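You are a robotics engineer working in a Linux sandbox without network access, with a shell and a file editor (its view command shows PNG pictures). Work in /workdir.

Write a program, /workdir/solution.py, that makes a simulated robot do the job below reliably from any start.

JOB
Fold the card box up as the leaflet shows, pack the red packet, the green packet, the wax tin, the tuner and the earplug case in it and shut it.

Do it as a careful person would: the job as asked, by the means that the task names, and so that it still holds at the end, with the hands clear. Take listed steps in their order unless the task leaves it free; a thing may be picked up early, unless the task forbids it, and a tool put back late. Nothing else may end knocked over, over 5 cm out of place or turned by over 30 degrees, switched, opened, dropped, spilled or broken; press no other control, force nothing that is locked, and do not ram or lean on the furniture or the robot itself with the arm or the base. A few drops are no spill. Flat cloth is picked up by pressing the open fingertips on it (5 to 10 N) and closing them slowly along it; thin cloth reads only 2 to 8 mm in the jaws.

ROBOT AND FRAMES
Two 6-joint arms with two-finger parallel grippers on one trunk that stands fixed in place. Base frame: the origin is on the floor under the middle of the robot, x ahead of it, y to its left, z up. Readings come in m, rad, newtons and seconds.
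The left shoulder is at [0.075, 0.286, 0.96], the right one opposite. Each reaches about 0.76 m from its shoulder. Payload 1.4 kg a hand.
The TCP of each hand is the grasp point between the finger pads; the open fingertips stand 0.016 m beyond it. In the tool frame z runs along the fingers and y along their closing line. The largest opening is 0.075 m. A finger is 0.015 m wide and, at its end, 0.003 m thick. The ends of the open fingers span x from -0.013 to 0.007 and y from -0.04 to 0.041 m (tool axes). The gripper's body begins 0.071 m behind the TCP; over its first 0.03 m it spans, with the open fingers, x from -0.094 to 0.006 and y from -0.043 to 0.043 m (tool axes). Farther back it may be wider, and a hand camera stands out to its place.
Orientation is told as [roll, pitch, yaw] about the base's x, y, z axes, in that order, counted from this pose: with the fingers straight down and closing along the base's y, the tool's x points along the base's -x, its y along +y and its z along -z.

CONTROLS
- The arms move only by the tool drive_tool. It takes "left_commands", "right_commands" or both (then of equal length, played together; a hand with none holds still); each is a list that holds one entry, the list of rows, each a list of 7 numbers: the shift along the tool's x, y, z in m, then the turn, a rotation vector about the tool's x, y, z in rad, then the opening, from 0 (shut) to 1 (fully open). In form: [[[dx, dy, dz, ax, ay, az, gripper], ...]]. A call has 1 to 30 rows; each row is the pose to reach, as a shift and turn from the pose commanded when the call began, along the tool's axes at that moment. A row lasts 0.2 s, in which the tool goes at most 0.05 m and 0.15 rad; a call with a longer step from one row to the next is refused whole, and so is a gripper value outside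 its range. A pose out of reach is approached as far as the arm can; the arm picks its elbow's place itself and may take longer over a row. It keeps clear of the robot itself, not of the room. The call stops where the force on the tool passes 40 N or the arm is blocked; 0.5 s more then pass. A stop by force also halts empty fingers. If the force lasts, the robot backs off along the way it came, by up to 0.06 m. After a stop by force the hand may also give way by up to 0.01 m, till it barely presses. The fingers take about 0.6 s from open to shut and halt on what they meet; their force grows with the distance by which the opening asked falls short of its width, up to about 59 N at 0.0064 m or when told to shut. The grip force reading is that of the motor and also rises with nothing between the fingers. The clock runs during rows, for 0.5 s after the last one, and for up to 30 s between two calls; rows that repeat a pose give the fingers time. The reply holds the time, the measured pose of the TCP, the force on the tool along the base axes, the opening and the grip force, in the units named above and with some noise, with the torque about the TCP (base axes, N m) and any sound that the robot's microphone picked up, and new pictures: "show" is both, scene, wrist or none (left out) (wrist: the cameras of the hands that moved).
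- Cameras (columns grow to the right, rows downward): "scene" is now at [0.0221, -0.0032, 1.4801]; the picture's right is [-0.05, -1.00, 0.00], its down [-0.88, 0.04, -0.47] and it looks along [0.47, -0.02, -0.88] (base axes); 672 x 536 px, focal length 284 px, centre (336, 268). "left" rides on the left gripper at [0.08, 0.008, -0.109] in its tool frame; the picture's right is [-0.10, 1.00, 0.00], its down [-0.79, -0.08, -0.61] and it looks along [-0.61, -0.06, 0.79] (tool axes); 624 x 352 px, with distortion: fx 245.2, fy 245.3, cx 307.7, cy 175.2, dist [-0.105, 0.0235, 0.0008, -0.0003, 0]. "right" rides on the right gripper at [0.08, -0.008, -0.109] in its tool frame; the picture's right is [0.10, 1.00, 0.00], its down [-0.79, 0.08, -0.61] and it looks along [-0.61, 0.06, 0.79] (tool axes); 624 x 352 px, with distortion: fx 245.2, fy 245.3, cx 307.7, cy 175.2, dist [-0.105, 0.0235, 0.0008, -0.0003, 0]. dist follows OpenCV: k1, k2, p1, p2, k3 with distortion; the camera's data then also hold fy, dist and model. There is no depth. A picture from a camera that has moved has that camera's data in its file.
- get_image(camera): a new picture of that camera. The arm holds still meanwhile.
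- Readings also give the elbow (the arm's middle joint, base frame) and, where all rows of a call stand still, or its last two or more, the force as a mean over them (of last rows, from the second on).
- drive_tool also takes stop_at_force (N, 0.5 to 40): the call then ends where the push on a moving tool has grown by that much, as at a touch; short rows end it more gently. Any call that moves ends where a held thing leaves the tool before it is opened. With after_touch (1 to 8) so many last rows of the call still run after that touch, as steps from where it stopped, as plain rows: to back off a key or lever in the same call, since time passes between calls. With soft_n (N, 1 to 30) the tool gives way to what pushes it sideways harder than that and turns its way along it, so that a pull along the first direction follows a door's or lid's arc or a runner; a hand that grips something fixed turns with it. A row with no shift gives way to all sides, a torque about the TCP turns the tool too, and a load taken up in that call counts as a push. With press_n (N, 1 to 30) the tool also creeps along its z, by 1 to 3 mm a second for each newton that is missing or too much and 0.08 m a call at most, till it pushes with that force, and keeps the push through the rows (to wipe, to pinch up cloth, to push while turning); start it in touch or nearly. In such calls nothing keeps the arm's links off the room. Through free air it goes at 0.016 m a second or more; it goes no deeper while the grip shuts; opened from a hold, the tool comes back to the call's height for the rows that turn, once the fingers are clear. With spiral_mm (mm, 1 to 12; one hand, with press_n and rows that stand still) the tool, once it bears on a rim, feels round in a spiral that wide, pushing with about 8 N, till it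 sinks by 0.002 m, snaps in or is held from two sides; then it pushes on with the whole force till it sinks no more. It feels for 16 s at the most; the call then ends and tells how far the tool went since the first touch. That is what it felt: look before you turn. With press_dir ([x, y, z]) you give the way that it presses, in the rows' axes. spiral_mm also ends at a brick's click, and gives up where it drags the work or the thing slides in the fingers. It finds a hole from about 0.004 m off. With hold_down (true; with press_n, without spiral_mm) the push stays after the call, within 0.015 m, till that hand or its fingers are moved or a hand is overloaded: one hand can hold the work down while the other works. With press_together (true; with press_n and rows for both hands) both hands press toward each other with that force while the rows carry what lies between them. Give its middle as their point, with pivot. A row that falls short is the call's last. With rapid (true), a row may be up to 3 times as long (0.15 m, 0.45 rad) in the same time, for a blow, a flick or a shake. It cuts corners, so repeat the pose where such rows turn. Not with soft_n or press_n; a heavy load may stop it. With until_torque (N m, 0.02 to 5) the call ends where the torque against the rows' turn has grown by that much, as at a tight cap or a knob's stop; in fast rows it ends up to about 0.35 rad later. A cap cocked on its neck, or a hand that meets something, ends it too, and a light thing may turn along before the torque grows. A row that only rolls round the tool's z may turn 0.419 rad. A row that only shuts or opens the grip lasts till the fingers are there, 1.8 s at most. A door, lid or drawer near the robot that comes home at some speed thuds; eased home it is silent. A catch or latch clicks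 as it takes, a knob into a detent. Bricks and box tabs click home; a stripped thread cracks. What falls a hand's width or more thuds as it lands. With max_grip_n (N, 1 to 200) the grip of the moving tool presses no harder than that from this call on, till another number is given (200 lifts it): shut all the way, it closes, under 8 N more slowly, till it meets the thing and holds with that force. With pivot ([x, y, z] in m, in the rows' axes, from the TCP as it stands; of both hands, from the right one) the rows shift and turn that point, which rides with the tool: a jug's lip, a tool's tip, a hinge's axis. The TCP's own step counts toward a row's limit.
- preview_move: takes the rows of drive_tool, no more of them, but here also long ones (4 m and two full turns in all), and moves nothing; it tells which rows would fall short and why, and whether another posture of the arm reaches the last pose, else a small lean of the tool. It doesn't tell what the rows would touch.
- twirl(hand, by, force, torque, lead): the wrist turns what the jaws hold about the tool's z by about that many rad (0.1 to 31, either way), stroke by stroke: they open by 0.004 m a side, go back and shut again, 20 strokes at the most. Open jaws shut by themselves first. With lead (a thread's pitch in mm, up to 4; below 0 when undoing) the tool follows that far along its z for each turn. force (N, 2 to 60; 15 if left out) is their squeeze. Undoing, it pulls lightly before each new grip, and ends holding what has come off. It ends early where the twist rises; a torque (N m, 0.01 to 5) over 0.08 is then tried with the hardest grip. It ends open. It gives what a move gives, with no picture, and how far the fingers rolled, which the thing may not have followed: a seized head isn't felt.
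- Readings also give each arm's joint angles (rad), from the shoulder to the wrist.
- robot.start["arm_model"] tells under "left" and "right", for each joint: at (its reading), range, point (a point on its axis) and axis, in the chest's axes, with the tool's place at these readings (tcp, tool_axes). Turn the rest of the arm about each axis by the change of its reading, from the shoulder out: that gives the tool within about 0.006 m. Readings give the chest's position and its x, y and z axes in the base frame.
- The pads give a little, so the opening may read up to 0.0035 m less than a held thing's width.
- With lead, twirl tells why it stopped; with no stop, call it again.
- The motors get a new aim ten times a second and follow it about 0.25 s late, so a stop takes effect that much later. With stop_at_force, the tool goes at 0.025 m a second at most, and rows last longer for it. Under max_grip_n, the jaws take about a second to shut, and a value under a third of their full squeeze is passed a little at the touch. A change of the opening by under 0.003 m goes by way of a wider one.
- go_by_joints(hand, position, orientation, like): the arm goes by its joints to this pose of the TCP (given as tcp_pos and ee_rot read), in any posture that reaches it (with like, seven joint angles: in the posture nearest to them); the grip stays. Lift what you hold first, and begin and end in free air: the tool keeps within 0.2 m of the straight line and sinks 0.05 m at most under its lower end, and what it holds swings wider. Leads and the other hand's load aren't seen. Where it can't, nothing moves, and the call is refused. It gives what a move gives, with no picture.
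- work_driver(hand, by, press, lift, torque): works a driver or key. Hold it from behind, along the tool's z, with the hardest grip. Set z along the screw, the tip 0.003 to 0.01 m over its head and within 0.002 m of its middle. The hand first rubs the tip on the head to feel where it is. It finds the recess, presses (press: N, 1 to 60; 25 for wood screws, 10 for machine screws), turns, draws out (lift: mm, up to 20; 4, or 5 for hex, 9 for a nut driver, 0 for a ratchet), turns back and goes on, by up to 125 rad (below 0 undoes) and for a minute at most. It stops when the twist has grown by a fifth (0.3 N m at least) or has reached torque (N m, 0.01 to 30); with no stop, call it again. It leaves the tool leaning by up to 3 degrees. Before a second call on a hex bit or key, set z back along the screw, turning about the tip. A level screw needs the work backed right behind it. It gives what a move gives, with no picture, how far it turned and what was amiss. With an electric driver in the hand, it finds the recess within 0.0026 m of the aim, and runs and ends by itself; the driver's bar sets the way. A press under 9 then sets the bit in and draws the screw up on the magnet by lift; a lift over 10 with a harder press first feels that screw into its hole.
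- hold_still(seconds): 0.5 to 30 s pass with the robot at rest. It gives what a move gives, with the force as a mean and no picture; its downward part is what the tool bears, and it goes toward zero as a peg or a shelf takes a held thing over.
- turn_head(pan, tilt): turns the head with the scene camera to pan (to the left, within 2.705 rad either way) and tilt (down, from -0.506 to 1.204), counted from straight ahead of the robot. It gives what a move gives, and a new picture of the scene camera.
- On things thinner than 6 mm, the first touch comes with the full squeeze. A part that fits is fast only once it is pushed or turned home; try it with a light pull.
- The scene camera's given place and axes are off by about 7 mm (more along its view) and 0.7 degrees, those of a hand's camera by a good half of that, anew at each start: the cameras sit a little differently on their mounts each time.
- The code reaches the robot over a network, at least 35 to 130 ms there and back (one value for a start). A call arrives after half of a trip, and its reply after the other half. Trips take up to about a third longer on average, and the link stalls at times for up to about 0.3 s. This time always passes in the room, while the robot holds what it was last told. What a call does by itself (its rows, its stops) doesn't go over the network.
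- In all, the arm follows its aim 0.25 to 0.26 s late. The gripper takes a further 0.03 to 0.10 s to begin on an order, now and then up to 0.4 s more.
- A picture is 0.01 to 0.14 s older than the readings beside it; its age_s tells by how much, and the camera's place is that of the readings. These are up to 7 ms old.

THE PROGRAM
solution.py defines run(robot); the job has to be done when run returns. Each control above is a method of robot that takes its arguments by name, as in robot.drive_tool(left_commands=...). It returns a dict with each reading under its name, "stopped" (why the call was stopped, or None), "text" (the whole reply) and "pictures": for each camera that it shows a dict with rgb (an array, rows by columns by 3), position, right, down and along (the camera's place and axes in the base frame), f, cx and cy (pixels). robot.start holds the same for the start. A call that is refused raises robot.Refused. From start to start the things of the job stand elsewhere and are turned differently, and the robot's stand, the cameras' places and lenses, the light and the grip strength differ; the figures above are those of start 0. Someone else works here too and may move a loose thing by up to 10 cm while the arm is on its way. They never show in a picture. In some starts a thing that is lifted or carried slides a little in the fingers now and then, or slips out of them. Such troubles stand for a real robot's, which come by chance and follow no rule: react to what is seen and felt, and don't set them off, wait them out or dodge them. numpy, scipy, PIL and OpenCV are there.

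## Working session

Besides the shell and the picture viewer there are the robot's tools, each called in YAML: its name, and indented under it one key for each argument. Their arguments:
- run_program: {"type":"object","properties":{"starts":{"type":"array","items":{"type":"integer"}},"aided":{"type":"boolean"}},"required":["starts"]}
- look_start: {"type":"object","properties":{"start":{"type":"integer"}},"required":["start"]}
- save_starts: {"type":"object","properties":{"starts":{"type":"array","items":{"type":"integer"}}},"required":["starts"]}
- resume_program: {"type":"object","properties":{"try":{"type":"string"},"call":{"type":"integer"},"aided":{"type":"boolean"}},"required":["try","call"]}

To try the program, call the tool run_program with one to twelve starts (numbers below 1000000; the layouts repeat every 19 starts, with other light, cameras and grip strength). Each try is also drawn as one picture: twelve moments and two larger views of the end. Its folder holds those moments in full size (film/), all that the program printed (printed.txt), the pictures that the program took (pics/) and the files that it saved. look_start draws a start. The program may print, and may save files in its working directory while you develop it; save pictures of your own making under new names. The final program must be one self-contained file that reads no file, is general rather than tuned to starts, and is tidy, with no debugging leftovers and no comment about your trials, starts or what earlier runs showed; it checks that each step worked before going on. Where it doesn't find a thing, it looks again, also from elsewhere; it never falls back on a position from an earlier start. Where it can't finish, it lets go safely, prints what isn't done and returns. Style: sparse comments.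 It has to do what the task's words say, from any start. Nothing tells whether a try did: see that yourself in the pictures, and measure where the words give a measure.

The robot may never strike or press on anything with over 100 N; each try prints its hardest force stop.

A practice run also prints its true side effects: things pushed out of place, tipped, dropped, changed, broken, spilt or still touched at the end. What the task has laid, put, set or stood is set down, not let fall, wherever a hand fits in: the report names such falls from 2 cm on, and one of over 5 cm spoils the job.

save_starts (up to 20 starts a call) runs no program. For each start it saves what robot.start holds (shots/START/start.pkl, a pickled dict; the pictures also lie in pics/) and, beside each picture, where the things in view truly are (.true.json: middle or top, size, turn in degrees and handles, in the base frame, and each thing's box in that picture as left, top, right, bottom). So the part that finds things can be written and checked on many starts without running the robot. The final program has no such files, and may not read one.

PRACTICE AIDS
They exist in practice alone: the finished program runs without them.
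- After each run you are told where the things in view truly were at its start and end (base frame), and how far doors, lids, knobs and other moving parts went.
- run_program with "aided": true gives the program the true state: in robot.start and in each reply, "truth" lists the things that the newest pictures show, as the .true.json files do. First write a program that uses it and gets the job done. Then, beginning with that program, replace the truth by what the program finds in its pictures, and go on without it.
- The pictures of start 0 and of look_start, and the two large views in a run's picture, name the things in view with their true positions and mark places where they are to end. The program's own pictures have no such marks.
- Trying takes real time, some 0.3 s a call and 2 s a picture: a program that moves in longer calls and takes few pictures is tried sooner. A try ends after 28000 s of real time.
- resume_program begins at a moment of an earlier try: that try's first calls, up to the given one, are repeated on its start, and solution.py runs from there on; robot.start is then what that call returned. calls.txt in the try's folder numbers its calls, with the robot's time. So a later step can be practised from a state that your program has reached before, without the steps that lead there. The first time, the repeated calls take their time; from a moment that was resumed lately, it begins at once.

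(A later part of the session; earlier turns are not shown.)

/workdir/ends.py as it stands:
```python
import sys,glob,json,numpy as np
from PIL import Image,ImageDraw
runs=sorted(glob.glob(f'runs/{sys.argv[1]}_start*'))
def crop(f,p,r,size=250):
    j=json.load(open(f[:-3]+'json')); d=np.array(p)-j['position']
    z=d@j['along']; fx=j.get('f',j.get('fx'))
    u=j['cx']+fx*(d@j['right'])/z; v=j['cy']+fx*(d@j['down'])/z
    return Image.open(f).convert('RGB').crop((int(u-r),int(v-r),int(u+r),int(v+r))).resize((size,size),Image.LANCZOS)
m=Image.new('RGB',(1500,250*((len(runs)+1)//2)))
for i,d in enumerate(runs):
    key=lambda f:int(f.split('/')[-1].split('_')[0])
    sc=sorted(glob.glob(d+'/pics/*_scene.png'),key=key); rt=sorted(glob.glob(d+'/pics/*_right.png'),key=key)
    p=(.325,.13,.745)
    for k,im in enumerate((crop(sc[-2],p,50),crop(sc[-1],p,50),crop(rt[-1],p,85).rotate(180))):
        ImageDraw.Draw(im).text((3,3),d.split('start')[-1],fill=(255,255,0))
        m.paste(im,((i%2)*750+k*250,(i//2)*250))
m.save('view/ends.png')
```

View /workdir/view/ends.png

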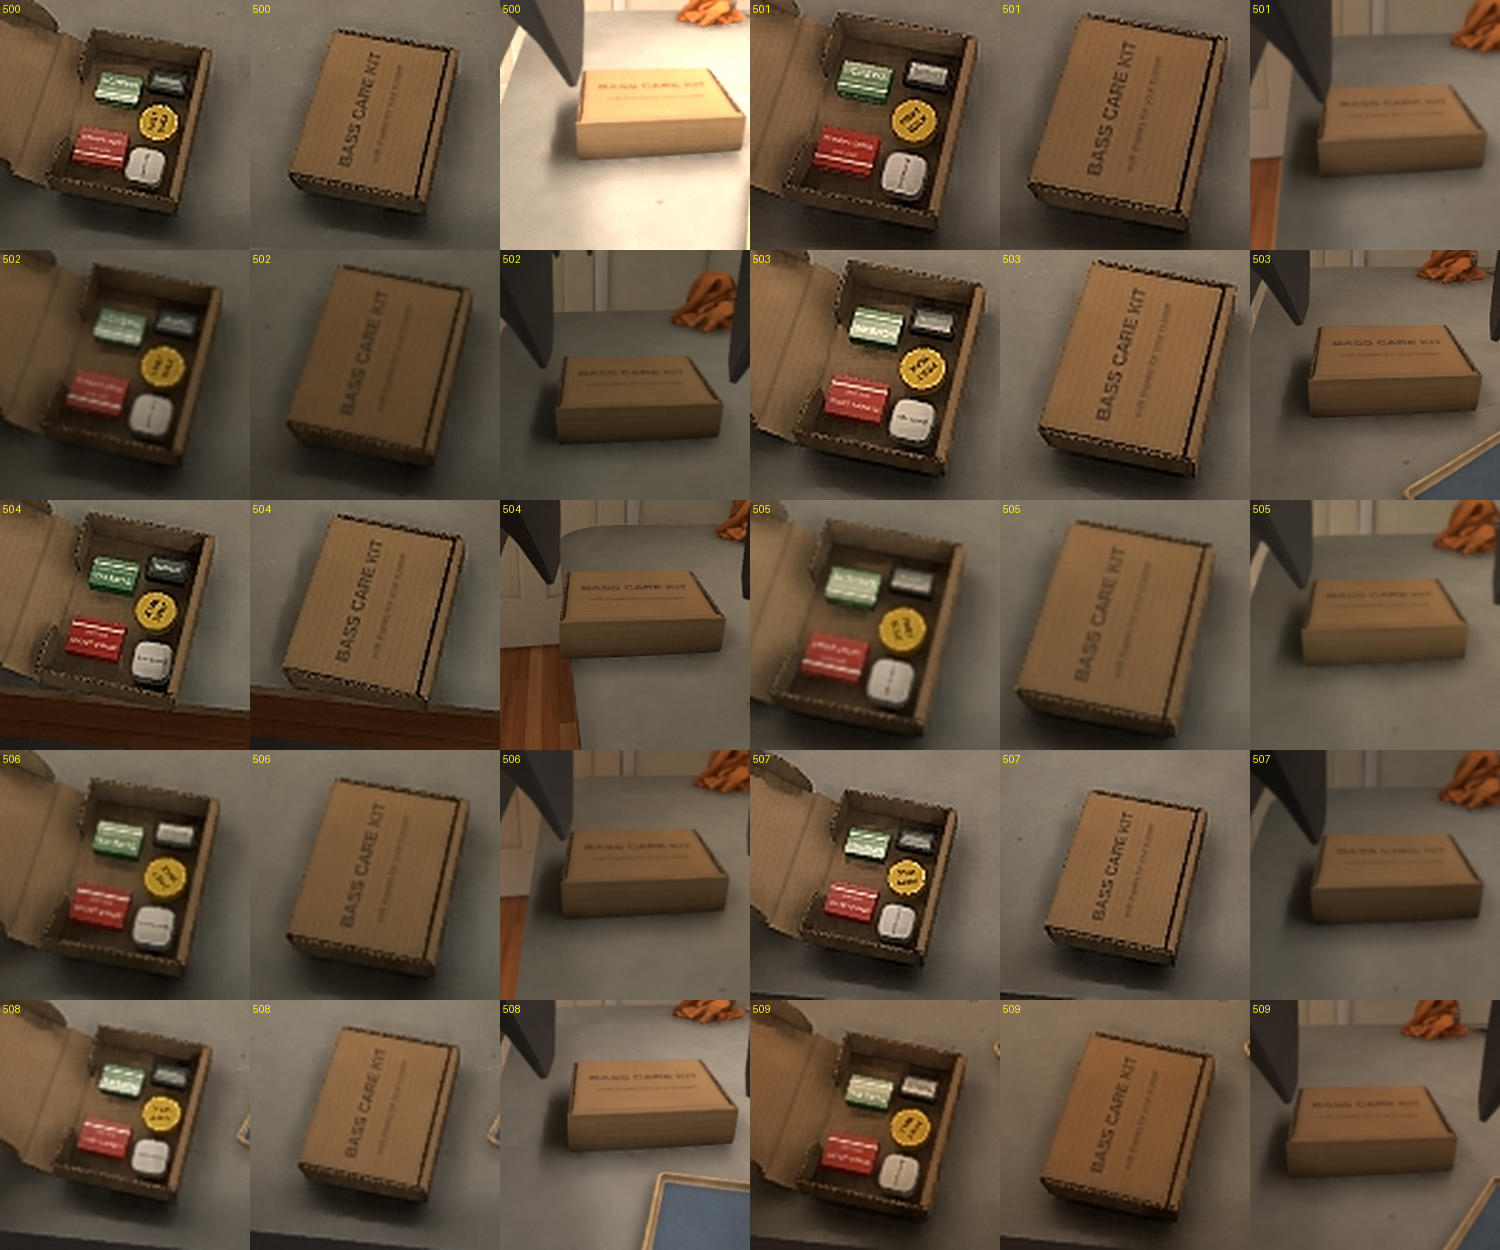

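run_program:
  starts: [510,511,512,513,514,515,516,517,518]

```text
start 510: the program ran to its end; ended at 1488 s after 572 calls; force stops 0; side effects: none; picture: runs/110_start510/film.png
truly, at the start (base frame, m): card box middle [0.463, 0.27, 0.721], turned 9.0 degrees; red packet middle [0.438, -0.123, 0.734], turned 15.0 degrees; card box inside top [0.463, 0.272, 0.723], turned 9.0 degrees; green packet middle [0.524, -0.101, 0.734], turned 15.0 degrees; wax tin middle [0.453, -0.192, 0.734], turned 15.0 degrees; tuner middle [0.54, -0.169, 0.734], turned 15.0 degrees; earplug case middle [0.514, -0.246, 0.734], turned 15.0 degrees; card box left front ear middle [0.365, 0.157, 0.721], turned to -0.0 degrees (shut 90.0, open 0.0); card box left side middle [0.35, 0.252, 0.721], turned to 0.0 degrees (shut 90.0, open 0.0); card box front wall middle [0.477, 0.177, 0.721], turned to -0.0 degrees (shut 90.0, open 0.0); card box wall top middle [0.481, 0.151, 0.721], turned to -0.0 degrees (shut 90.0, open 0.0); card box inner wall middle [0.485, 0.126, 0.721], turned to 0.0 degrees (shut 90.0, open 0.0); card box left back ear middle [0.336, 0.345, 0.721], turned to 0.0 degrees (shut 90.0, open 0.0); card box back wall middle [0.448, 0.363, 0.721], turned to -0.0 degrees (shut 90.0, open 0.0); card box right front ear middle [0.59, 0.192, 0.721], turned to -0.0 degrees (shut 90.0, open 0.0); card box left lid wing middle [0.332, 0.438, 0.721], turned to 0.0 degrees (shut 90.0, open 0.0)
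truly, at the end (base frame, m): card box middle [0.312, 0.12, 0.721], turned -6.0 degrees; card box inside top [0.312, 0.122, 0.723], turned -6.0 degrees; card box wall top middle [0.305, 0.052, 0.766], turned to 91.5 degrees (shut 90.0, open 0.0); card box front wall middle [0.304, 0.049, 0.744], turned to 89.4 degrees (shut 90.0, open 0.0); card box inner wall middle [0.305, 0.056, 0.744], turned to 87.6 degrees (shut 90.0, open 0.0); card box lid flap middle [0.306, 0.06, 0.742], turned to 84.3 degrees (shut 90.0, open 0.0); card box back wall middle [0.32, 0.192, 0.744], turned to 87.4 degrees (shut 90.0, open 0.0); goods tray middle [0.497, -0.181, 0.726], turned 15.0 degrees; card box lid middle [0.313, 0.127, 0.763], turned to 95.2 degrees (shut 90.0, open 0.0); card box left side middle [0.221, 0.13, 0.744], turned to 89.7 degrees (shut 90.0, open 0.0); card box left lid wing middle [0.226, 0.134, 0.746], turned to 89.3 degrees (shut 90.0, open 0.0); card box right side middle [0.403, 0.11, 0.744], turned to 89.7 degrees (shut 90.0, open 0.0)
truly, parts that move: card box left front ear turns from 90 (shut) to 0 (open) degrees: -0 at the start, -6.7 to 123.1 on the way, 89.6 at the end; card box left side turns from 90 (shut) to 0 (open) degrees: 0 at the start, -0.1 to 139.3 on the way, 89.7 at the end; card box front wall turns from 90 (shut) to 0 (open) degrees: -0 at the start, -0.2 to 93.7 on the way, 89.4 at the end; card box wall top turns from 90 (shut) to 0 (open) degrees: -0 at the start, -0 to 117.1 on the way, 91.5 at the end; card box inner wall turns from 90 (shut) to 0 (open) degrees: 0 at the start, 0 to 109.8 on the way, 87.6 at the end; card box left back ear turns from 90 (shut) to 0 (open) degrees: 0 at the start, -6.9 to 156.4 on the way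, 89.5 at the end; card box back wall turns from 90 (shut) to 0 (open) degrees: -0 at the start, -1.7 to 90.6 on the way, 87.4 at the end; card box right front ear turns from 90 (shut) to 0 (open) degrees: -0 at the start, -6.2 to 122.8 on the way, 89.6 at the end
The box is folded, packed and shut.

start 511: the program ran to its end; ended at 1565 s after 579 calls; force stops 0; side effects: none; picture: runs/110_start511/film.png
truly, at the start (base frame, m): card box middle [0.404, 0.243, 0.721], turned 14.0 degrees; red packet middle [0.384, -0.209, 0.734], turned 3.0 degrees; card box inside top [0.404, 0.244, 0.723], turned 14.0 degrees; green packet middle [0.473, -0.204, 0.734], turned 3.0 degrees; wax tin middle [0.386, -0.279, 0.734], turned 3.0 degrees; tuner middle [0.476, -0.274, 0.734], turned 3.0 degrees; earplug case middle [0.435, -0.344, 0.734], turned 3.0 degrees; card box left front ear middle [0.317, 0.122, 0.721], turned to -0.0 degrees (shut 90.0, open 0.0); goods tray middle [0.431, -0.276, 0.726], turned 3.0 degrees; card box wall top middle [0.433, 0.126, 0.721], turned to -0.0 degrees (shut 90.0, open 0.0); card box inner wall middle [0.439, 0.101, 0.721], turned to 0.0 degrees (shut 90.0, open 0.0); card box front wall middle [0.427, 0.151, 0.721], turned to -0.0 degrees (shut 90.0, open 0.0); card box left side middle [0.293, 0.215, 0.721], turned to 0.0 degrees (shut 90.0, open 0.0); card box left back ear middle [0.271, 0.306, 0.721], turned to 0.0 degrees (shut 90.0, open 0.0); card box right front ear middle [0.538, 0.176, 0.721], turned to -0.0 degrees (shut 90.0, open 0.0); card box back wall middle [0.382, 0.334, 0.721], turned to -0.0 degrees (shut 90.0, open 0.0)
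truly, at the end (base frame, m): card box inside top [0.323, 0.123, 0.723], turned -6.0 degrees; card box wall top middle [0.316, 0.054, 0.766], turned to 91.7 degrees (shut 90.0, open 0.0); card box front wall middle [0.316, 0.05, 0.744], turned to 89.4 degrees (shut 90.0, open 0.0); card box inner wall middle [0.316, 0.057, 0.744], turned to 87.4 degrees (shut 90.0, open 0.0); card box lid flap middle [0.317, 0.062, 0.742], turned to 84.4 degrees (shut 90.0, open 0.0); goods tray middle [0.431, -0.276, 0.726], turned 3.0 degrees; card box back wall middle [0.33, 0.194, 0.744], turned to 87.4 degrees (shut 90.0, open 0.0); card box lid middle [0.324, 0.129, 0.764], turned to 95.2 degrees (shut 90.0, open 0.0); card box left side middle [0.232, 0.131, 0.744], turned to 89.7 degrees (shut 90.0, open 0.0); card box left lid wing middle [0.237, 0.136, 0.746], turned to 89.3 degrees (shut 90.0, open 0.0); card box right side middle [0.414, 0.112, 0.744], turned to 89.7 degrees (shut 90.0, open 0.0); orange t-shirt middle [0.648, 0.572, 0.755], its own corners (two of the hem, then the upper outer ends) [[0.653, 0.652, 0.722], [0.671, 0.577, 0.721], [0.55, 0.555, 0.721], [0.721, 0.632, 0.723]], the middle of its top edge [0.596, 0.48, 0.722], 17% lying open
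truly, parts that move: card box left front ear turns from 90 (shut) to 0 (open) degrees: -0 at the start, -6 to 128.4 on the way, 89.6 at the end; card box wall top turns from 90 (shut) to 0 (open) degrees: -0 at the start, -0 to 117.6 on the way, 91.7 at the end; card box inner wall turns from 90 (shut) to 0 (open) degrees: 0 at the start, 0 to 110.8 on the way, 87.4 at the end; card box front wall turns from 90 (shut) to 0 (open) degrees: -0 at the start, -0.2 to 93.8 on the way, 89.4 at the end; card box left side turns from 90 (shut) to 0 (open) degrees: 0 at the start, 0 to 138.7 on the way, 89.7 at the end; card box left back ear turns from 90 (shut) to 0 (open) degrees: 0 at the start, -6.2 to 163.5 on the way, 89.7 at the end; card box right front ear turns from 90 (shut) to 0 (open) degrees: -0 at the start, -5.4 to 127.5 on the way, 89.6 at the end; card box back wall turns from 90 (shut) to 0 (open) degrees: -0 at the start, -1.7 to 90.6 on the way, 87.4 at the end
The box is folded, packed and shut.

start 512: the program ran to its end; ended at 1487 s after 557 calls; force stops 0; side effects: none; picture: runs/110_start512/film.png
truly, at the start (base frame, m): card box middle [0.393, 0.095, 0.721], turned -110.0 degrees; red packet middle [0.432, -0.2, 0.734], turned -105.0 degrees; card box inside top [0.394, 0.094, 0.723], turned -110.0 degrees; green packet middle [0.409, -0.286, 0.734], turned -105.0 degrees; wax tin middle [0.365, -0.18, 0.734], turned -105.0 degrees; tuner middle [0.342, -0.267, 0.734], turned -105.0 degrees; earplug case middle [0.288, -0.206, 0.734], turned -105.0 degrees; card box right front ear middle [0.263, 0.02, 0.721], turned to -0.0 degrees (shut 90.0, open 0.0); card box front wall middle [0.304, 0.127, 0.721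], turned to -0.0 degrees (shut 90.0, open 0.0); card box wall top middle [0.28, 0.135, 0.721], turned to -0.0 degrees (shut 90.0, open 0.0); card box inner wall middle [0.256, 0.144, 0.721], turned to 0.0 degrees (shut 90.0, open 0.0); card box right side middle [0.354, -0.013, 0.721], turned to 0.0 degrees (shut 90.0, open 0.0); goods tray middle [0.353, -0.223, 0.726], turned -105.0 degrees; card box left front ear middle [0.34, 0.235, 0.721], turned to -0.0 degrees (shut 90.0, open 0.0); card box right back ear middle [0.442, -0.044, 0.721], turned to 0.0 degrees (shut 90.0, open 0.0); card box back wall middle [0.481, 0.063, 0.721], turned to -0.0 degrees (shut 90.0, open 0.0)
truly, at the end (base frame, m): card box inside top [0.331, 0.128, 0.723], turned -5.0 degrees; goods tray middle [0.353, -0.223, 0.726], turned -105.0 degrees; card box wall top middle [0.325, 0.058, 0.766], turned to 90.8 degrees (shut 90.0, open 0.0); card box front wall middle [0.324, 0.055, 0.744], turned to 89.3 degrees (shut 90.0, open 0.0); card box back wall middle [0.338, 0.199, 0.744], turned to 87.3 degrees (shut 90.0, open 0.0); card box inner wall middle [0.325, 0.062, 0.744], turned to 88.3 degrees (shut 90.0, open 0.0); card box lid flap middle [0.325, 0.066, 0.744], turned to 84.9 degrees (shut 90.0, open 0.0); card box lid middle [0.332, 0.133, 0.764], turned to 94.7 degrees (shut 90.0, open 0.0); card box left lid wing middle [0.244, 0.139, 0.747], turned to 88.8 degrees (shut 90.0, open 0.0); card box left side middle [0.24, 0.135, 0.744], turned to 89.5 degrees (shut 90.0, open 0.0); card box right side middle [0.422, 0.118, 0.744], turned to 89.5 degrees (shut 90.0, open 0.0); orange t-shirt middle [0.648, 0.472, 0.755], its own corners (two of the hem, then the upper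 outer ends) [[0.653, 0.552, 0.722], [0.671, 0.477, 0.721], [0.549, 0.455, 0.721], [0.721, 0.532, 0.723]], the middle of its top edge [0.596, 0.38, 0.722], 17% lying open
truly, parts that move: card box right front ear turns from 90 (shut) to 0 (open) degrees: -0 at the start, -6.7 to 126.4 on the way, 89.6 at the end; card box front wall turns from 90 (shut) to 0 (open) degrees: -0 at the start, -0.2 to 93.6 on the way, 89.3 at the end; card box wall top turns from 90 (shut) to 0 (open) degrees: -0 at the start, -0 to 116.7 on the way, 90.8 at the end; card box inner wall turns from 90 (shut) to 0 (open) degrees: 0 at the start, 0 to 110.9 on the way, 88.3 at the end; card box right side turns from 90 (shut) to 0 (open) degrees: 0 at the start, -0.1 to 139.1 on the way, 89.5 at the end; card box left front ear turns from 90 (shut) to 0 (open) degrees: -0 at the start, -6.5 to 129.8 on the way, 89.6 at the end; card box right back ear turns from 90 (shut) to 0 (open) degrees: 0 at the start, -6.8 to 149.5 on the way, 89.4 at the end; card box back wall turns from 90 (shut) to 0 (open) degrees: -0 at the start, -1.8 to 90.7 on the way, 87.3 at the end
The box is folded, packed and shut.

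start 513: the program ran to its end; ended at 1510 s after 582 calls; force stops 0; side effects: none; picture: runs/110_start513/film.png
truly, at the start (base frame, m): card box middle [0.404, 0.181, 0.721], turned -97.0 degrees; red packet middle [0.529, -0.194, 0.734], turned 172.0 degrees; card box inside top [0.406, 0.18, 0.723], turned -97.0 degrees; green packet middle [0.441, -0.182, 0.734], turned 172.0 degrees; wax tin middle [0.54, -0.125, 0.734], turned 172.0 degrees; tuner middle [0.451, -0.113, 0.734], turned 172.0 degrees; earplug case middle [0.505, -0.052, 0.734], turned 172.0 degrees; card box front wall middle [0.311, 0.192, 0.721], turned to -0.0 degrees (shut 90.0, open 0.0); card box right side middle [0.39, 0.067, 0.721], turned to 0.0 degrees (shut 90.0, open 0.0); card box wall top middle [0.285, 0.195, 0.721], turned to -0.0 degrees (shut 90.0, open 0.0); card box right front ear middle [0.294, 0.079, 0.721], turned to -0.0 degrees (shut 90.0, open 0.0); card box inner wall middle [0.26, 0.198, 0.721], turned to 0.0 degrees (shut 90.0, open 0.0); card box back wall middle [0.498, 0.169, 0.721], turned to -0.0 degrees (shut 90.0, open 0.0); card box right back ear middle [0.483, 0.056, 0.721], turned to 0.0 degrees (shut 90.0, open 0.0); card box left side middle [0.418, 0.294, 0.721], turned to 0.0 degrees (shut 90.0, open 0.0); card box left front ear middle [0.322, 0.306, 0.721], turned to -0.0 degrees (shut 90.0, open 0.0)
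truly, at the end (base frame, m): card box inside top [0.342, 0.13, 0.723], turned -7.0 degrees; card box wall top middle [0.333, 0.06, 0.767], turned to 88.4 degrees (shut 90.0, open 0.0); card box front wall middle [0.333, 0.057, 0.744], turned to 89.3 degrees (shut 90.0, open 0.0); card box inner wall middle [0.334, 0.064, 0.745], turned to 90.7 degrees (shut 90.0, open 0.0); card box lid flap middle [0.334, 0.069, 0.745], turned to 85.3 degrees (shut 90.0, open 0.0); card box back wall middle [0.35, 0.201, 0.744], turned to 87.3 degrees (shut 90.0, open 0.0); goods tray middle [0.496, -0.119, 0.726], turned 172.0 degrees; card box lid middle [0.342, 0.135, 0.765], turned to 94.3 degrees (shut 90.0, open 0.0); card box left lid wing middle [0.255, 0.144, 0.748], turned to 89.3 degrees (shut 90.0, open 0.0); card box left side middle [0.25, 0.139, 0.744], turned to 89.5 degrees (shut 90.0, open 0.0); card box right side middle [0.432, 0.117, 0.744], turned to 89.5 degrees (shut 90.0, open 0.0)
truly, parts that move: card box front wall turns from 90 (shut) to 0 (open) degrees: -0 at the start, -0.2 to 94.1 on the way, 89.3 at the end; card box right side turns from 90 (shut) to 0 (open) degrees: 0 at the start, 0 to 138 on the way, 89.5 at the end; card box wall top turns from 90 (shut) to 0 (open) degrees: -0 at the start, -0 to 102.2 on the way, 88.4 at the end; card box right front ear turns from 90 (shut) to 0 (open) degrees: -0 at the start, -5 to 119 on the way, 89.6 at the end; card box inner wall turns from 90 (shut) to 0 (open) degrees: 0 at the start, -1 to 110.2 on the way, 90.7 at the end; card box back wall turns from 90 (shut) to 0 (open) degrees: -0 at the start, -1.4 to 90.7 on the way, 87.3 at the end; card box right back ear turns from 90 (shut) to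 0 (open) degrees: 0 at the start, -5.2 to 148.9 on the way, 89.4 at the end; card box left side turns from 90 (shut) to 0 (open) degrees: 0 at the start, 0 to 138 on the way, 89.5 at the end
The box is folded, packed and shut.

start 514: the program ran to its end; ended at 1445 s after 555 calls; force stops 1, the hardest at 40 N; side effects: none; picture: runs/110_start514/film.png
truly, at the start (base frame, m): card box middle [0.341, 0.06, 0.721], turned -71.0 degrees; red packet middle [0.331, -0.21, 0.734], turned 15.0 degrees; card box inside top [0.343, 0.061, 0.723], turned -71.0 degrees; green packet middle [0.417, -0.188, 0.734], turned 15.0 degrees; wax tin middle [0.347, -0.278, 0.734], turned 15.0 degrees; tuner middle [0.434, -0.256, 0.734], turned 15.0 degrees; earplug case middle [0.407, -0.333, 0.734], turned 15.0 degrees; card box front wall middle [0.252, 0.03, 0.721], turned to -0.0 degrees (shut 90.0, open 0.0); card box wall top middle [0.228, 0.021, 0.721], turned to -0.0 degrees (shut 90.0, open 0.0); card box inner wall middle [0.204, 0.013, 0.721], turned to 0.0 degrees (shut 90.0, open 0.0); card box right front ear middle [0.287, -0.079, 0.721], turned to -0.0 degrees (shut 90.0, open 0.0); card box left front ear middle [0.213, 0.137, 0.721], turned to -0.0 degrees (shut 90.0, open 0.0); card box right side middle [0.378, -0.048, 0.721], turned to 0.0 degrees (shut 90.0, open 0.0); card box left side middle [0.305, 0.168, 0.721], turned to 0.0 degrees (shut 90.0, open 0.0); card box back wall middle [0.431, 0.091, 0.721], turned to -0.0 degrees (shut 90.0, open 0.0); goods tray middle [0.39, -0.267, 0.726], turned 15.0 degrees
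truly, at the end (base frame, m): card box inside top [0.337, 0.129, 0.723], turned -5.0 degrees; goods tray middle [0.39, -0.267, 0.726], turned 15.0 degrees; card box wall top middle [0.331, 0.059, 0.766], turned to 91.3 degrees (shut 90.0, open 0.0); card box back wall middle [0.343, 0.199, 0.744], turned to 87.3 degrees (shut 90.0, open 0.0); card box front wall middle [0.33, 0.056, 0.744], turned to 89.3 degrees (shut 90.0, open 0.0); card box inner wall middle [0.331, 0.063, 0.744], turned to 87.8 degrees (shut 90.0, open 0.0); card box lid flap middle [0.331, 0.067, 0.744], turned to 84.9 degrees (shut 90.0, open 0.0); card box lid middle [0.337, 0.134, 0.764], turned to 94.7 degrees (shut 90.0, open 0.0); card box left lid wing middle [0.25, 0.14, 0.747], turned to 89.4 degrees (shut 90.0, open 0.0); card box left side middle [0.245, 0.135, 0.744], turned to 89.5 degrees (shut 90.0, open 0.0); card box right side middle [0.428, 0.119, 0.744], turned to 89.5 degrees (shut 90.0, open 0.0); orange t-shirt middle [0.648, 0.572, 0.755], its own corners (two of the hem, then the upper outer ends) [[0.653, 0.653, 0.722], [0.671, 0.577, 0.721], [0.55, 0.556, 0.721], [0.721, 0.633, 0.723]], the middle of its top edge [0.595, 0.48, 0.722], 17% lying open
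truly, parts that move: card box front wall turns from 90 (shut) to 0 (open) degrees: -0 at the start, -0.2 to 94.1 on the way, 89.3 at the end; card box wall top turns from 90 (shut) to 0 (open) degrees: -0 at the start, -0 to 113.9 on the way, 91.3 at the end; card box inner wall turns from 90 (shut) to 0 (open) degrees: 0 at the start, 0 to 109 on the way, 87.8 at the end; card box right front ear turns from 90 (shut) to 0 (open) degrees: -0 at the start, -5.6 to 118.3 on the way, 89.6 at the end; card box left front ear turns from 90 (shut) to 0 (open) degrees: -0 at the start, -5.6 to 127.1 on the way, 89.6 at the end; card box right side turns from 90 (shut) to 0 (open) degrees: 0 at the start, 0 to 138.4 on the way, 89.5 at the end; card box left side turns from 90 (shut) to 0 (open) degrees: 0 at the start, 0 to 138.4 on the way, 89.5 at the end; card box back wall turns from 90 (shut) to 0 (open) degrees: -0 at the start, -2 to 90.6 on the way, 87.3 at the end
bending the top of the front wall: stopped in row 6 (right hand): the force on the tool passed its limit at 40 N (the readings are from after the stop); the commanded pose is now the measured one
The box is folded, packed and shut.

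start 515: the program ran to its end; ended at 1651 s after 610 calls; force stops 1, the hardest at 40 N; side effects: none; picture: runs/110_start515/film.png
truly, at the start (base frame, m): card box middle [0.442, 0.12, 0.721], turned -112.0 degrees; red packet middle [0.474, -0.256, 0.734], turned 98.0 degrees; card box inside top [0.444, 0.119, 0.723], turned -112.0 degrees; green packet middle [0.461, -0.168, 0.734], turned 98.0 degrees; wax tin middle [0.544, -0.248, 0.734], turned 98.0 degrees; tuner middle [0.53, -0.159, 0.734], turned 98.0 degrees; earplug case middle [0.604, -0.193, 0.734], turned 98.0 degrees; card box right front ear middle [0.311, 0.049, 0.721], turned to -0.0 degrees (shut 90.0, open 0.0); card box wall top middle [0.331, 0.164, 0.721], turned to -0.0 degrees (shut 90.0, open 0.0); card box front wall middle [0.355, 0.154, 0.721], turned to -0.0 degrees (shut 90.0, open 0.0); card box inner wall middle [0.307, 0.173, 0.721], turned to 0.0 degrees (shut 90.0, open 0.0); card box right side middle [0.401, 0.014, 0.721], turned to 0.0 degrees (shut 90.0, open 0.0); card box left front ear middle [0.394, 0.261, 0.721], turned to -0.0 degrees (shut 90.0, open 0.0); card box right back ear middle [0.488, -0.02, 0.721], turned to 0.0 degrees (shut 90.0, open 0.0); card box back wall middle [0.53, 0.085, 0.721], turned to -0.0 degrees (shut 90.0, open 0.0); card box left side middle [0.484, 0.226, 0.721], turned to 0.0 degrees (shut 90.0, open 0.0)
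truly, at the end (base frame, m): card box middle [0.31, 0.125, 0.721], turned -7.0 degrees; card box inside top [0.31, 0.126, 0.723], turned -7.0 degrees; card box wall top middle [0.301, 0.057, 0.766], turned to 91.7 degrees (shut 90.0, open 0.0); card box front wall middle [0.301, 0.053, 0.744], turned to 89.4 degrees (shut 90.0, open 0.0); card box back wall middle [0.319, 0.197, 0.744], turned to 87.4 degrees (shut 90.0, open 0.0); card box inner wall middle [0.302, 0.06, 0.744], turned to 87.4 degrees (shut 90.0, open 0.0); card box lid flap middle [0.302, 0.065, 0.742], turned to 84.4 degrees (shut 90.0, open 0.0); card box lid middle [0.311, 0.132, 0.763], turned to 95.2 degrees (shut 90.0, open 0.0); card box left lid wing middle [0.224, 0.141, 0.746], turned to 88.9 degrees (shut 90.0, open 0.0); goods tray middle [0.537, -0.203, 0.726], turned 98.0 degrees; card box left side middle [0.219, 0.136, 0.744], turned to 89.7 degrees (shut 90.0, open 0.0); card box right side middle [0.401, 0.113, 0.744], turned to 89.7 degrees (shut 90.0, open 0.0)
truly, parts that move: card box right front ear turns from 90 (shut) to 0 (open) degrees: -0 at the start, -6.2 to 133.2 on the way, 89.6 at the end; card box wall top turns from 90 (shut) to 0 (open) degrees: -0 at the start, -0 to 120.3 on the way, 91.7 at the end; card box front wall turns from 90 (shut) to 0 (open) degrees: -0 at the start, -0.2 to 92.7 on the way, 89.4 at the end; card box inner wall turns from 90 (shut) to 0 (open) degrees: 0 at the start, 0 to 110.7 on the way, 87.4 at the end; card box right side turns from 90 (shut) to 0 (open) degrees: 0 at the start, -0.1 to 138.8 on the way, 89.7 at the end; card box left front ear turns from 90 (shut) to 0 (open) degrees: -0 at the start, -5.1 to 132.1 on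 the way, 89.6 at the end; card box right back ear turns from 90 (shut) to 0 (open) degrees: 0 at the start, -6.4 to 152.7 on the way, 89.5 at the end; card box back wall turns from 90 (shut) to 0 (open) degrees: -0 at the start, -1.8 to 90.7 on the way, 87.4 at the end
bending the top of the front wall: stopped in row 6 (right hand): the force on the tool passed its limit at 40 N (the readings are from after the stop); the commanded pose is now the measured one
The box is folded, packed and shut.

start 516: the program ran to its end; ended at 1491 s after 570 calls; force stops 1, the hardest at 40 N; side effects: none; picture: runs/110_start516/film.png
truly, at the start (base frame, m): card box middle [0.402, 0.137, 0.721], turned -92.0 degrees; red packet middle [0.425, -0.271, 0.734], turned 124.0 degrees; card box inside top [0.404, 0.137, 0.723], turned -92.0 degrees; green packet middle [0.376, -0.197, 0.734], turned 124.0 degrees; wax tin middle [0.485, -0.234, 0.734], turned 124.0 degrees; tuner middle [0.434, -0.159, 0.734], turned 124.0 degrees; earplug case middle [0.516, -0.158, 0.734], turned 124.0 degrees; card box right front ear middle [0.303, 0.025, 0.721], turned to -0.0 degrees (shut 90.0, open 0.0); card box inner wall middle [0.257, 0.14, 0.721], turned to 0.0 degrees (shut 90.0, open 0.0); card box wall top middle [0.282, 0.14, 0.721], turned to -0.0 degrees (shut 90.0, open 0.0); card box front wall middle [0.308, 0.139, 0.721], turned to -0.0 degrees (shut 90.0, open 0.0); goods tray middle [0.459, -0.196, 0.726], turned 124.0 degrees; card box right side middle [0.399, 0.022, 0.721], turned to 0.0 degrees (shut 90.0, open 0.0); card box left front ear middle [0.309, 0.253, 0.721], turned to -0.0 degrees (shut 90.0, open 0.0); card box left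 side middle [0.405, 0.251, 0.721], turned to 0.0 degrees (shut 90.0, open 0.0); card box right back ear middle [0.493, 0.02, 0.721], turned to 0.0 degrees (shut 90.0, open 0.0)
truly, at the end (base frame, m): card box middle [0.326, 0.129, 0.721], turned -6.0 degrees; card box inside top [0.327, 0.131, 0.723], turned -6.0 degrees; card box wall top middle [0.319, 0.061, 0.766], turned to 91.7 degrees (shut 90.0, open 0.0); goods tray middle [0.46, -0.196, 0.726], turned 124.0 degrees; card box front wall middle [0.319, 0.057, 0.744], turned to 89.4 degrees (shut 90.0, open 0.0); card box back wall middle [0.334, 0.201, 0.744], turned to 87.3 degrees (shut 90.0, open 0.0); card box inner wall middle [0.32, 0.065, 0.744], turned to 87.5 degrees (shut 90.0, open 0.0); card box lid flap middle [0.32, 0.069, 0.743], turned to 84.6 degrees (shut 90.0, open 0.0); card box lid middle [0.327, 0.136, 0.764], turned to 95.0 degrees (shut 90.0, open 0.0); card box left lid wing middle [0.24, 0.143, 0.747], turned to 88.4 degrees (shut 90.0, open 0.0); card box left side middle [0.235, 0.138, 0.744], turned to 89.7 degrees (shut 90.0, open 0.0); card box right side middle [0.418, 0.119, 0.744], turned to 89.7 degrees (shut 90.0, open 0.0)
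truly, parts that move: card box right front ear turns from 90 (shut) to 0 (open) degrees: -0 at the start, -6 to 121.3 on the way, 89.6 at the end; card box inner wall turns from 90 (shut) to 0 (open) degrees: 0 at the start, 0 to 109.8 on the way, 87.5 at the end; card box wall top turns from 90 (shut) to 0 (open) degrees: -0 at the start, -0 to 119.1 on the way, 91.7 at the end; card box front wall turns from 90 (shut) to 0 (open) degrees: -0 at the start, -0.3 to 94.3 on the way, 89.4 at the end; card box right side turns from 90 (shut) to 0 (open) degrees: 0 at the start, 0 to 138.7 on the way, 89.7 at the end; card box left front ear turns from 90 (shut) to 0 (open) degrees: -0 at the start, -5.2 to 128.4 on the way, 89.6 at the end; card box left side turns from 90 (shut) to 0 (open) degrees: 0 at the start, 0 to 138.2 on the way, 89.7 at the end; card box right back ear turns from 90 (shut) to 0 (open) degrees: 0 at the start, -6.2 to 144.6 on the way, 89.4 at the end
bending the top of the front wall: stopped in row 2 (right hand): the force on the tool passed its limit at 40 N (the readings are from after the stop); the commanded pose is now the measured one
The box is folded, packed and shut.

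start 517: the program ran to its end; ended at 1706 s after 681 calls; force stops 1, the hardest at 40 N; side effects: none; picture: runs/110_start517/film.png
truly, at the start (base frame, m): card box middle [0.444, 0.169, 0.721], turned -102.0 degrees; red packet middle [0.593, -0.152, 0.734], turned -20.0 degrees; card box inside top [0.446, 0.168, 0.723], turned -102.0 degrees; green packet middle [0.677, -0.182, 0.734], turned -20.0 degrees; wax tin middle [0.568, -0.217, 0.734], turned -20.0 degrees; tuner middle [0.652, -0.247, 0.734], turned -20.0 degrees; earplug case middle [0.587, -0.296, 0.734], turned -20.0 degrees; card box right front ear middle [0.326, 0.077, 0.721], turned to -0.0 degrees (shut 90.0, open 0.0); card box right side middle [0.421, 0.057, 0.721], turned to 0.0 degrees (shut 90.0, open 0.0); card box front wall middle [0.352, 0.188, 0.721], turned to -0.0 degrees (shut 90.0, open 0.0); card box wall top middle [0.326, 0.193, 0.721], turned to -0.0 degrees (shut 90.0, open 0.0); card box inner wall middle [0.302, 0.198, 0.721], turned to 0.0 degrees (shut 90.0, open 0.0); card box right back ear middle [0.513, 0.038, 0.721], turned to 0.0 degrees (shut 90.0, open 0.0); card box back wall middle [0.536, 0.15, 0.721], turned to -0.0 degrees (shut 90.0, open 0.0); card box left front ear middle [0.372, 0.3, 0.721], turned to -0.0 degrees (shut 90.0, open 0.0); card box left side middle [0.467, 0.28, 0.721], turned to 0.0 degrees (shut 90.0, open 0.0)
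truly, at the end (base frame, m): card box middle [0.33, 0.12, 0.721], turned -6.0 degrees; card box wall top middle [0.322, 0.052, 0.766], turned to 90.6 degrees (shut 90.0, open 0.0); card box lid flap middle [0.323, 0.061, 0.768], turned to 91.0 degrees (shut 90.0, open 0.0); card box front wall middle [0.322, 0.049, 0.744], turned to 89.3 degrees (shut 90.0, open 0.0); card box back wall middle [0.338, 0.193, 0.744], turned to 86.4 degrees (shut 90.0, open 0.0); card box left lid wing middle [0.243, 0.133, 0.76], turned to 89.0 degrees (shut 90.0, open 0.0); card box lid middle [0.331, 0.129, 0.776], turned to 85.2 degrees (shut 90.0, open 0.0); card box left side middle [0.238, 0.13, 0.744], turned to 89.2 degrees (shut 90.0, open 0.0); card box right lid wing middle [0.417, 0.114, 0.76], turned to 88.6 degrees (shut 90.0, open 0.0); card box right side middle [0.421, 0.11, 0.744], turned to 89.2 degrees (shut 90.0, open 0.0); goods tray middle [0.61, -0.232, 0.726], turned -20.0 degrees
truly, parts that move: card box right front ear turns from 90 (shut) to 0 (open) degrees: -0 at the start, -6.4 to 119.9 on the way, 89.6 at the end; card box right side turns from 90 (shut) to 0 (open) degrees: 0 at the start, -0.1 to 138.9 on the way, 89.2 at the end; card box front wall turns from 90 (shut) to 0 (open) degrees: -0 at the start, -0.2 to 93.9 on the way, 89.3 at the end; card box wall top turns from 90 (shut) to 0 (open) degrees: -0 at the start, -0 to 114.9 on the way, 90.6 at the end; card box inner wall turns from 90 (shut) to 0 (open) degrees: 0 at the start, 0 to 109.4 on the way, 88.5 at the end; card box right back ear turns from 90 (shut) to 0 (open) degrees: 0 at the start, -6.6 to 151.3 on the way, 89.3 at the end; card box back wall turns from 90 (shut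) to 0 (open) degrees: -0 at the start, -0.6 to 90.6 on the way, 86.4 at the end; card box left front ear turns from 90 (shut) to 0 (open) degrees: -0 at the start, -5.4 to 128.5 on the way, 89.6 at the end
packing the earplug case: stopped in row 1 (right hand): the force on the tool passed its limit at 40 N (the readings are from after the stop); the commanded pose is now the measured one
packing the wax tin: it is not between the fingers
The box is folded, packed and shut.

start 518: the program ran to its end; ended at 1485 s after 568 calls; force stops 0; side effects: none; picture: runs/110_start518/film.png
truly, at the start (base frame, m): card box middle [0.406, 0.172, 0.721], turned -83.0 degrees; red packet middle [0.496, -0.045, 0.734], turned -81.0 degrees; card box inside top [0.408, 0.172, 0.723], turned -83.0 degrees; green packet middle [0.511, -0.133, 0.734], turned -81.0 degrees; wax tin middle [0.427, -0.055, 0.734], turned -81.0 degrees; tuner middle [0.441, -0.144, 0.734], turned -81.0 degrees; earplug case middle [0.367, -0.11, 0.734], turned -81.0 degrees; card box front wall middle [0.312, 0.161, 0.721], turned to -0.0 degrees (shut 90.0, open 0.0); card box wall top middle [0.287, 0.158, 0.721], turned to -0.0 degrees (shut 90.0, open 0.0); card box left front ear middle [0.296, 0.274, 0.721], turned to -0.0 degrees (shut 90.0, open 0.0); card box inner wall middle [0.261, 0.155, 0.721], turned to 0.0 degrees (shut 90.0, open 0.0); card box left side middle [0.392, 0.286, 0.721], turned to 0.0 degrees (shut 90.0, open 0.0); card box right front ear middle [0.324, 0.048, 0.721], turned to -0.0 degrees (shut 90.0, open 0.0); card box back wall middle [0.5, 0.183, 0.721], turned to -0.0 degrees (shut 90.0, open 0.0); card box right side middle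 [0.42, 0.059, 0.721], turned to 0.0 degrees (shut 90.0, open 0.0); card box left back ear middle [0.485, 0.296, 0.721], turned to 0.0 degrees (shut 90.0, open 0.0)
truly, at the end (base frame, m): card box middle [0.343, 0.119, 0.721], turned -5.0 degrees; card box inside top [0.343, 0.121, 0.723], turned -5.0 degrees; goods tray middle [0.434, -0.099, 0.726], turned -81.0 degrees; card box wall top middle [0.337, 0.051, 0.767], turned to 90.3 degrees (shut 90.0, open 0.0); card box front wall middle [0.336, 0.047, 0.744], turned to 89.3 degrees (shut 90.0, open 0.0); card box back wall middle [0.349, 0.191, 0.744], turned to 87.3 degrees (shut 90.0, open 0.0); card box inner wall middle [0.337, 0.054, 0.744], turned to 88.8 degrees (shut 90.0, open 0.0); card box lid flap middle [0.338, 0.059, 0.745], turned to 85.3 degrees (shut 90.0, open 0.0); card box left lid wing middle [0.256, 0.131, 0.748], turned to 89.2 degrees (shut 90.0, open 0.0); card box lid middle [0.343, 0.126, 0.765], turned to 94.3 degrees (shut 90.0, open 0.0); card box left side middle [0.251, 0.127, 0.744], turned to 89.6 degrees (shut 90.0, open 0.0); card box right side middle [0.434, 0.111, 0.744], turned to 89.6 degrees (shut 90.0, open 0.0)
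truly, parts that move: card box front wall turns from 90 (shut) to 0 (open) degrees: -0 at the start, -0.2 to 93.6 on the way, 89.3 at the end; card box wall top turns from 90 (shut) to 0 (open) degrees: -0 at the start, -0 to 109.1 on the way, 90.3 at the end; card box left front ear turns from 90 (shut) to 0 (open) degrees: -0 at the start, -5.4 to 128.7 on the way, 89.6 at the end; card box inner wall turns from 90 (shut) to 0 (open) degrees: 0 at the start, 0 to 109.6 on the way, 88.8 at the end; card box left side turns from 90 (shut) to 0 (open) degrees: 0 at the start, 0 to 138.3 on the way, 89.6 at the end; card box right front ear turns from 90 (shut) to 0 (open) degrees: -0 at the start, -6.3 to 123.6 on the way, 89.6 at the end; card box back wall turns from 90 (shut) to 0 (open) degrees: -0 at the start, -1.8 to 90.7 on the way, 87.3 at the end; card box right side turns from 90 (shut) to 0 (open) degrees: 0 at the start, 0 to 138.9 on the way, 89.6 at the end
The box is folded, packed and shut.
```

```bash
cd /workdir; python ends.py 110; d=runs/110_start517; tail -150 $d/calls.txt | cut -c1-110 | awk '{printf "%s %s %s %s| ", $1,$2,$4,$5} NR%8==0{print ""}' ; ls $d/pics | tail -60 | tr '\n' ' '
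```

```text
532 1444.8 get_image | 533 1450.0 drive_tool | 534 1451.0 drive_tool | 535 1451.7 drive_tool | 536 1452.5 drive_tool | 537 1453.2 drive_tool | 538 1456.2 drive_tool | 539 1457.1 drive_tool | 
540 1457.9 drive_tool | 541 1464.5 drive_tool | 542 1466.6 drive_tool | 543 1467.6 drive_tool | 544 1468.3 drive_tool | 545 1469.3 drive_tool | 546 1470.1 drive_tool | 547 1471.8 drive_tool | 
548 1473.4 drive_tool | 549 1477.0 drive_tool | 550 1477.0 get_image | 551 1477.1 get_image | 552 1477.1 get_image | 553 1482.5 drive_tool | 554 1482.5 get_image | 555 1490.2 drive_tool | 
556 1490.3 get_image | 557 1494.5 drive_tool | 558 1495.9 drive_tool | 559 1496.7 drive_tool | 560 1497.4 drive_tool | 561 1498.2 drive_tool | 562 1501.0 drive_tool | 563 1501.9 drive_tool | 
564 1502.7 drive_tool | 565 1509.3 drive_tool | 566 1511.2 drive_tool | 567 1512.2 drive_tool | 568 1512.9 drive_tool | 569 1513.7 drive_tool | 570 1514.7 drive_tool | 571 1515.4 drive_tool | 
572 1517.7 drive_tool | 573 1519.2 drive_tool | 574 1522.4 drive_tool | 575 1522.5 get_image | 576 1522.5 get_image | 577 1522.6 get_image | 578 1528.0 drive_tool | 579 1528.1 get_image | 
580 1535.9 drive_tool | 581 1536.0 get_image | 582 1538.1 drive_tool | 583 1539.1 drive_tool | 584 1539.8 drive_tool | 585 1540.7 drive_tool | 586 1541.6 drive_tool | 587 1544.5 drive_tool | 
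588 1545.6 drive_tool | 589 1546.4 drive_tool | 590 1552.9 drive_tool | 591 1555.5 drive_tool | 592 1556.4 drive_tool | 593 1557.2 drive_tool | 594 1558.2 drive_tool | 595 1558.9 drive_tool | 
596 1559.7 drive_tool | 597 1560.4 drive_tool | 598 1561.2 drive_tool | 599 1562.1 drive_tool | 600 1563.7 drive_tool | 601 1564.8 drive_tool | 602 1566.2 drive_tool | 603 1568.7 drive_tool | 
604 1569.5 go_by_joints | 605 1570.7 drive_tool | 606 1571.4 go_by_joints | 607 1571.5 get_image | 608 1571.6 get_image | 609 1571.7 get_image | 610 1577.0 drive_tool | 611 1577.1 get_image | 
612 1587.1 drive_tool | 613 1587.1 get_image | 614 1588.8 drive_tool | 615 1589.8 drive_tool | 616 1590.5 drive_tool | 617 1591.3 drive_tool | 618 1592.0 drive_tool | 619 1592.8 drive_tool | 
620 1593.5 drive_tool | 621 1594.3 drive_tool | 622 1599.3 drive_tool | 623 1601.2 drive_tool | 624 1602.4 drive_tool | 625 1603.7 drive_tool | 626 1606.7 drive_tool | 627 1606.8 get_image | 
628 1606.8 get_image | 629 1606.9 get_image | 630 1612.3 drive_tool | 631 1612.3 get_image | 632 1624.2 drive_tool | 633 1624.3 get_image | 634 1626.2 drive_tool | 635 1627.1 drive_tool | 
636 1627.9 drive_tool | 637 1628.7 drive_tool | 638 1629.4 drive_tool | 639 1630.2 drive_tool | 640 1630.9 drive_tool | 641 1633.7 drive_tool | 642 1635.1 drive_tool | 643 1635.8 drive_tool | 
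644 1639.0 drive_tool | 645 1640.0 drive_tool | 646 1640.7 drive_tool | 647 1641.5 drive_tool | 648 1642.5 drive_tool | 649 1643.2 drive_tool | 650 1645.0 drive_tool | 651 1646.5 drive_tool | 
652 1650.1 drive_tool | 653 1650.2 get_image | 654 1650.2 get_image | 655 1650.3 get_image | 656 1655.6 drive_tool | 657 1655.7 get_image | 658 1665.8 drive_tool | 659 1666.5 drive_tool | 
660 1670.1 drive_tool | 661 1673.7 drive_tool | 662 1677.4 drive_tool | 663 1678.9 drive_tool | 664 1679.7 drive_tool | 665 1680.4 drive_tool | 666 1681.2 drive_tool | 667 1682.3 drive_tool | 
668 1683.8 drive_tool | 669 1685.0 drive_tool | 670 1687.1 drive_tool | 671 1689.1 drive_tool | 672 1690.8 drive_tool | 673 1692.6 drive_tool | 674 1694.4 drive_tool | 675 1696.1 drive_tool | 
676 1699.3 drive_tool | 677 1703.1 drive_tool | 678 1705.7 drive_tool | 679 1705.7 get_image | 680 1705.8 get_image | 681 1705.9 get_image | 569_left.json 569_left.png 571_scene.json 571_scene.png 573_right.json 573_right.png 591_scene.json 591_scene.png 592_right.json 592_right.png 593_left.json 593_left.png 595_scene.json 595_scene.png 597_right.json 597_right.png 616_scene.json 616_scene.png 617_right.json 617_right.png 618_left.json 618_left.png 620_scene.json 620_scene.png 622_right.json 622_right.png 648_scene.json 648_scene.png 649_right.json 649_right.png 650_left.json 650_left.png 652_scene.json 652_scene.png 654_right.json 654_right.png 668_scene.json 668_scene.png 669_right.json 669_right.png 670_left.json 670_left.png 672_scene.json 672_scene.png 674_right.json 674_right.png 694_scene.json 694_scene.png 695_right.json 695_right.png 696_left.json 696_left.png 698_scene.json 698_scene.png 720_scene.json 720_scene.png 721_right.json 721_right.png 722_left.json 722_left.png 
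```

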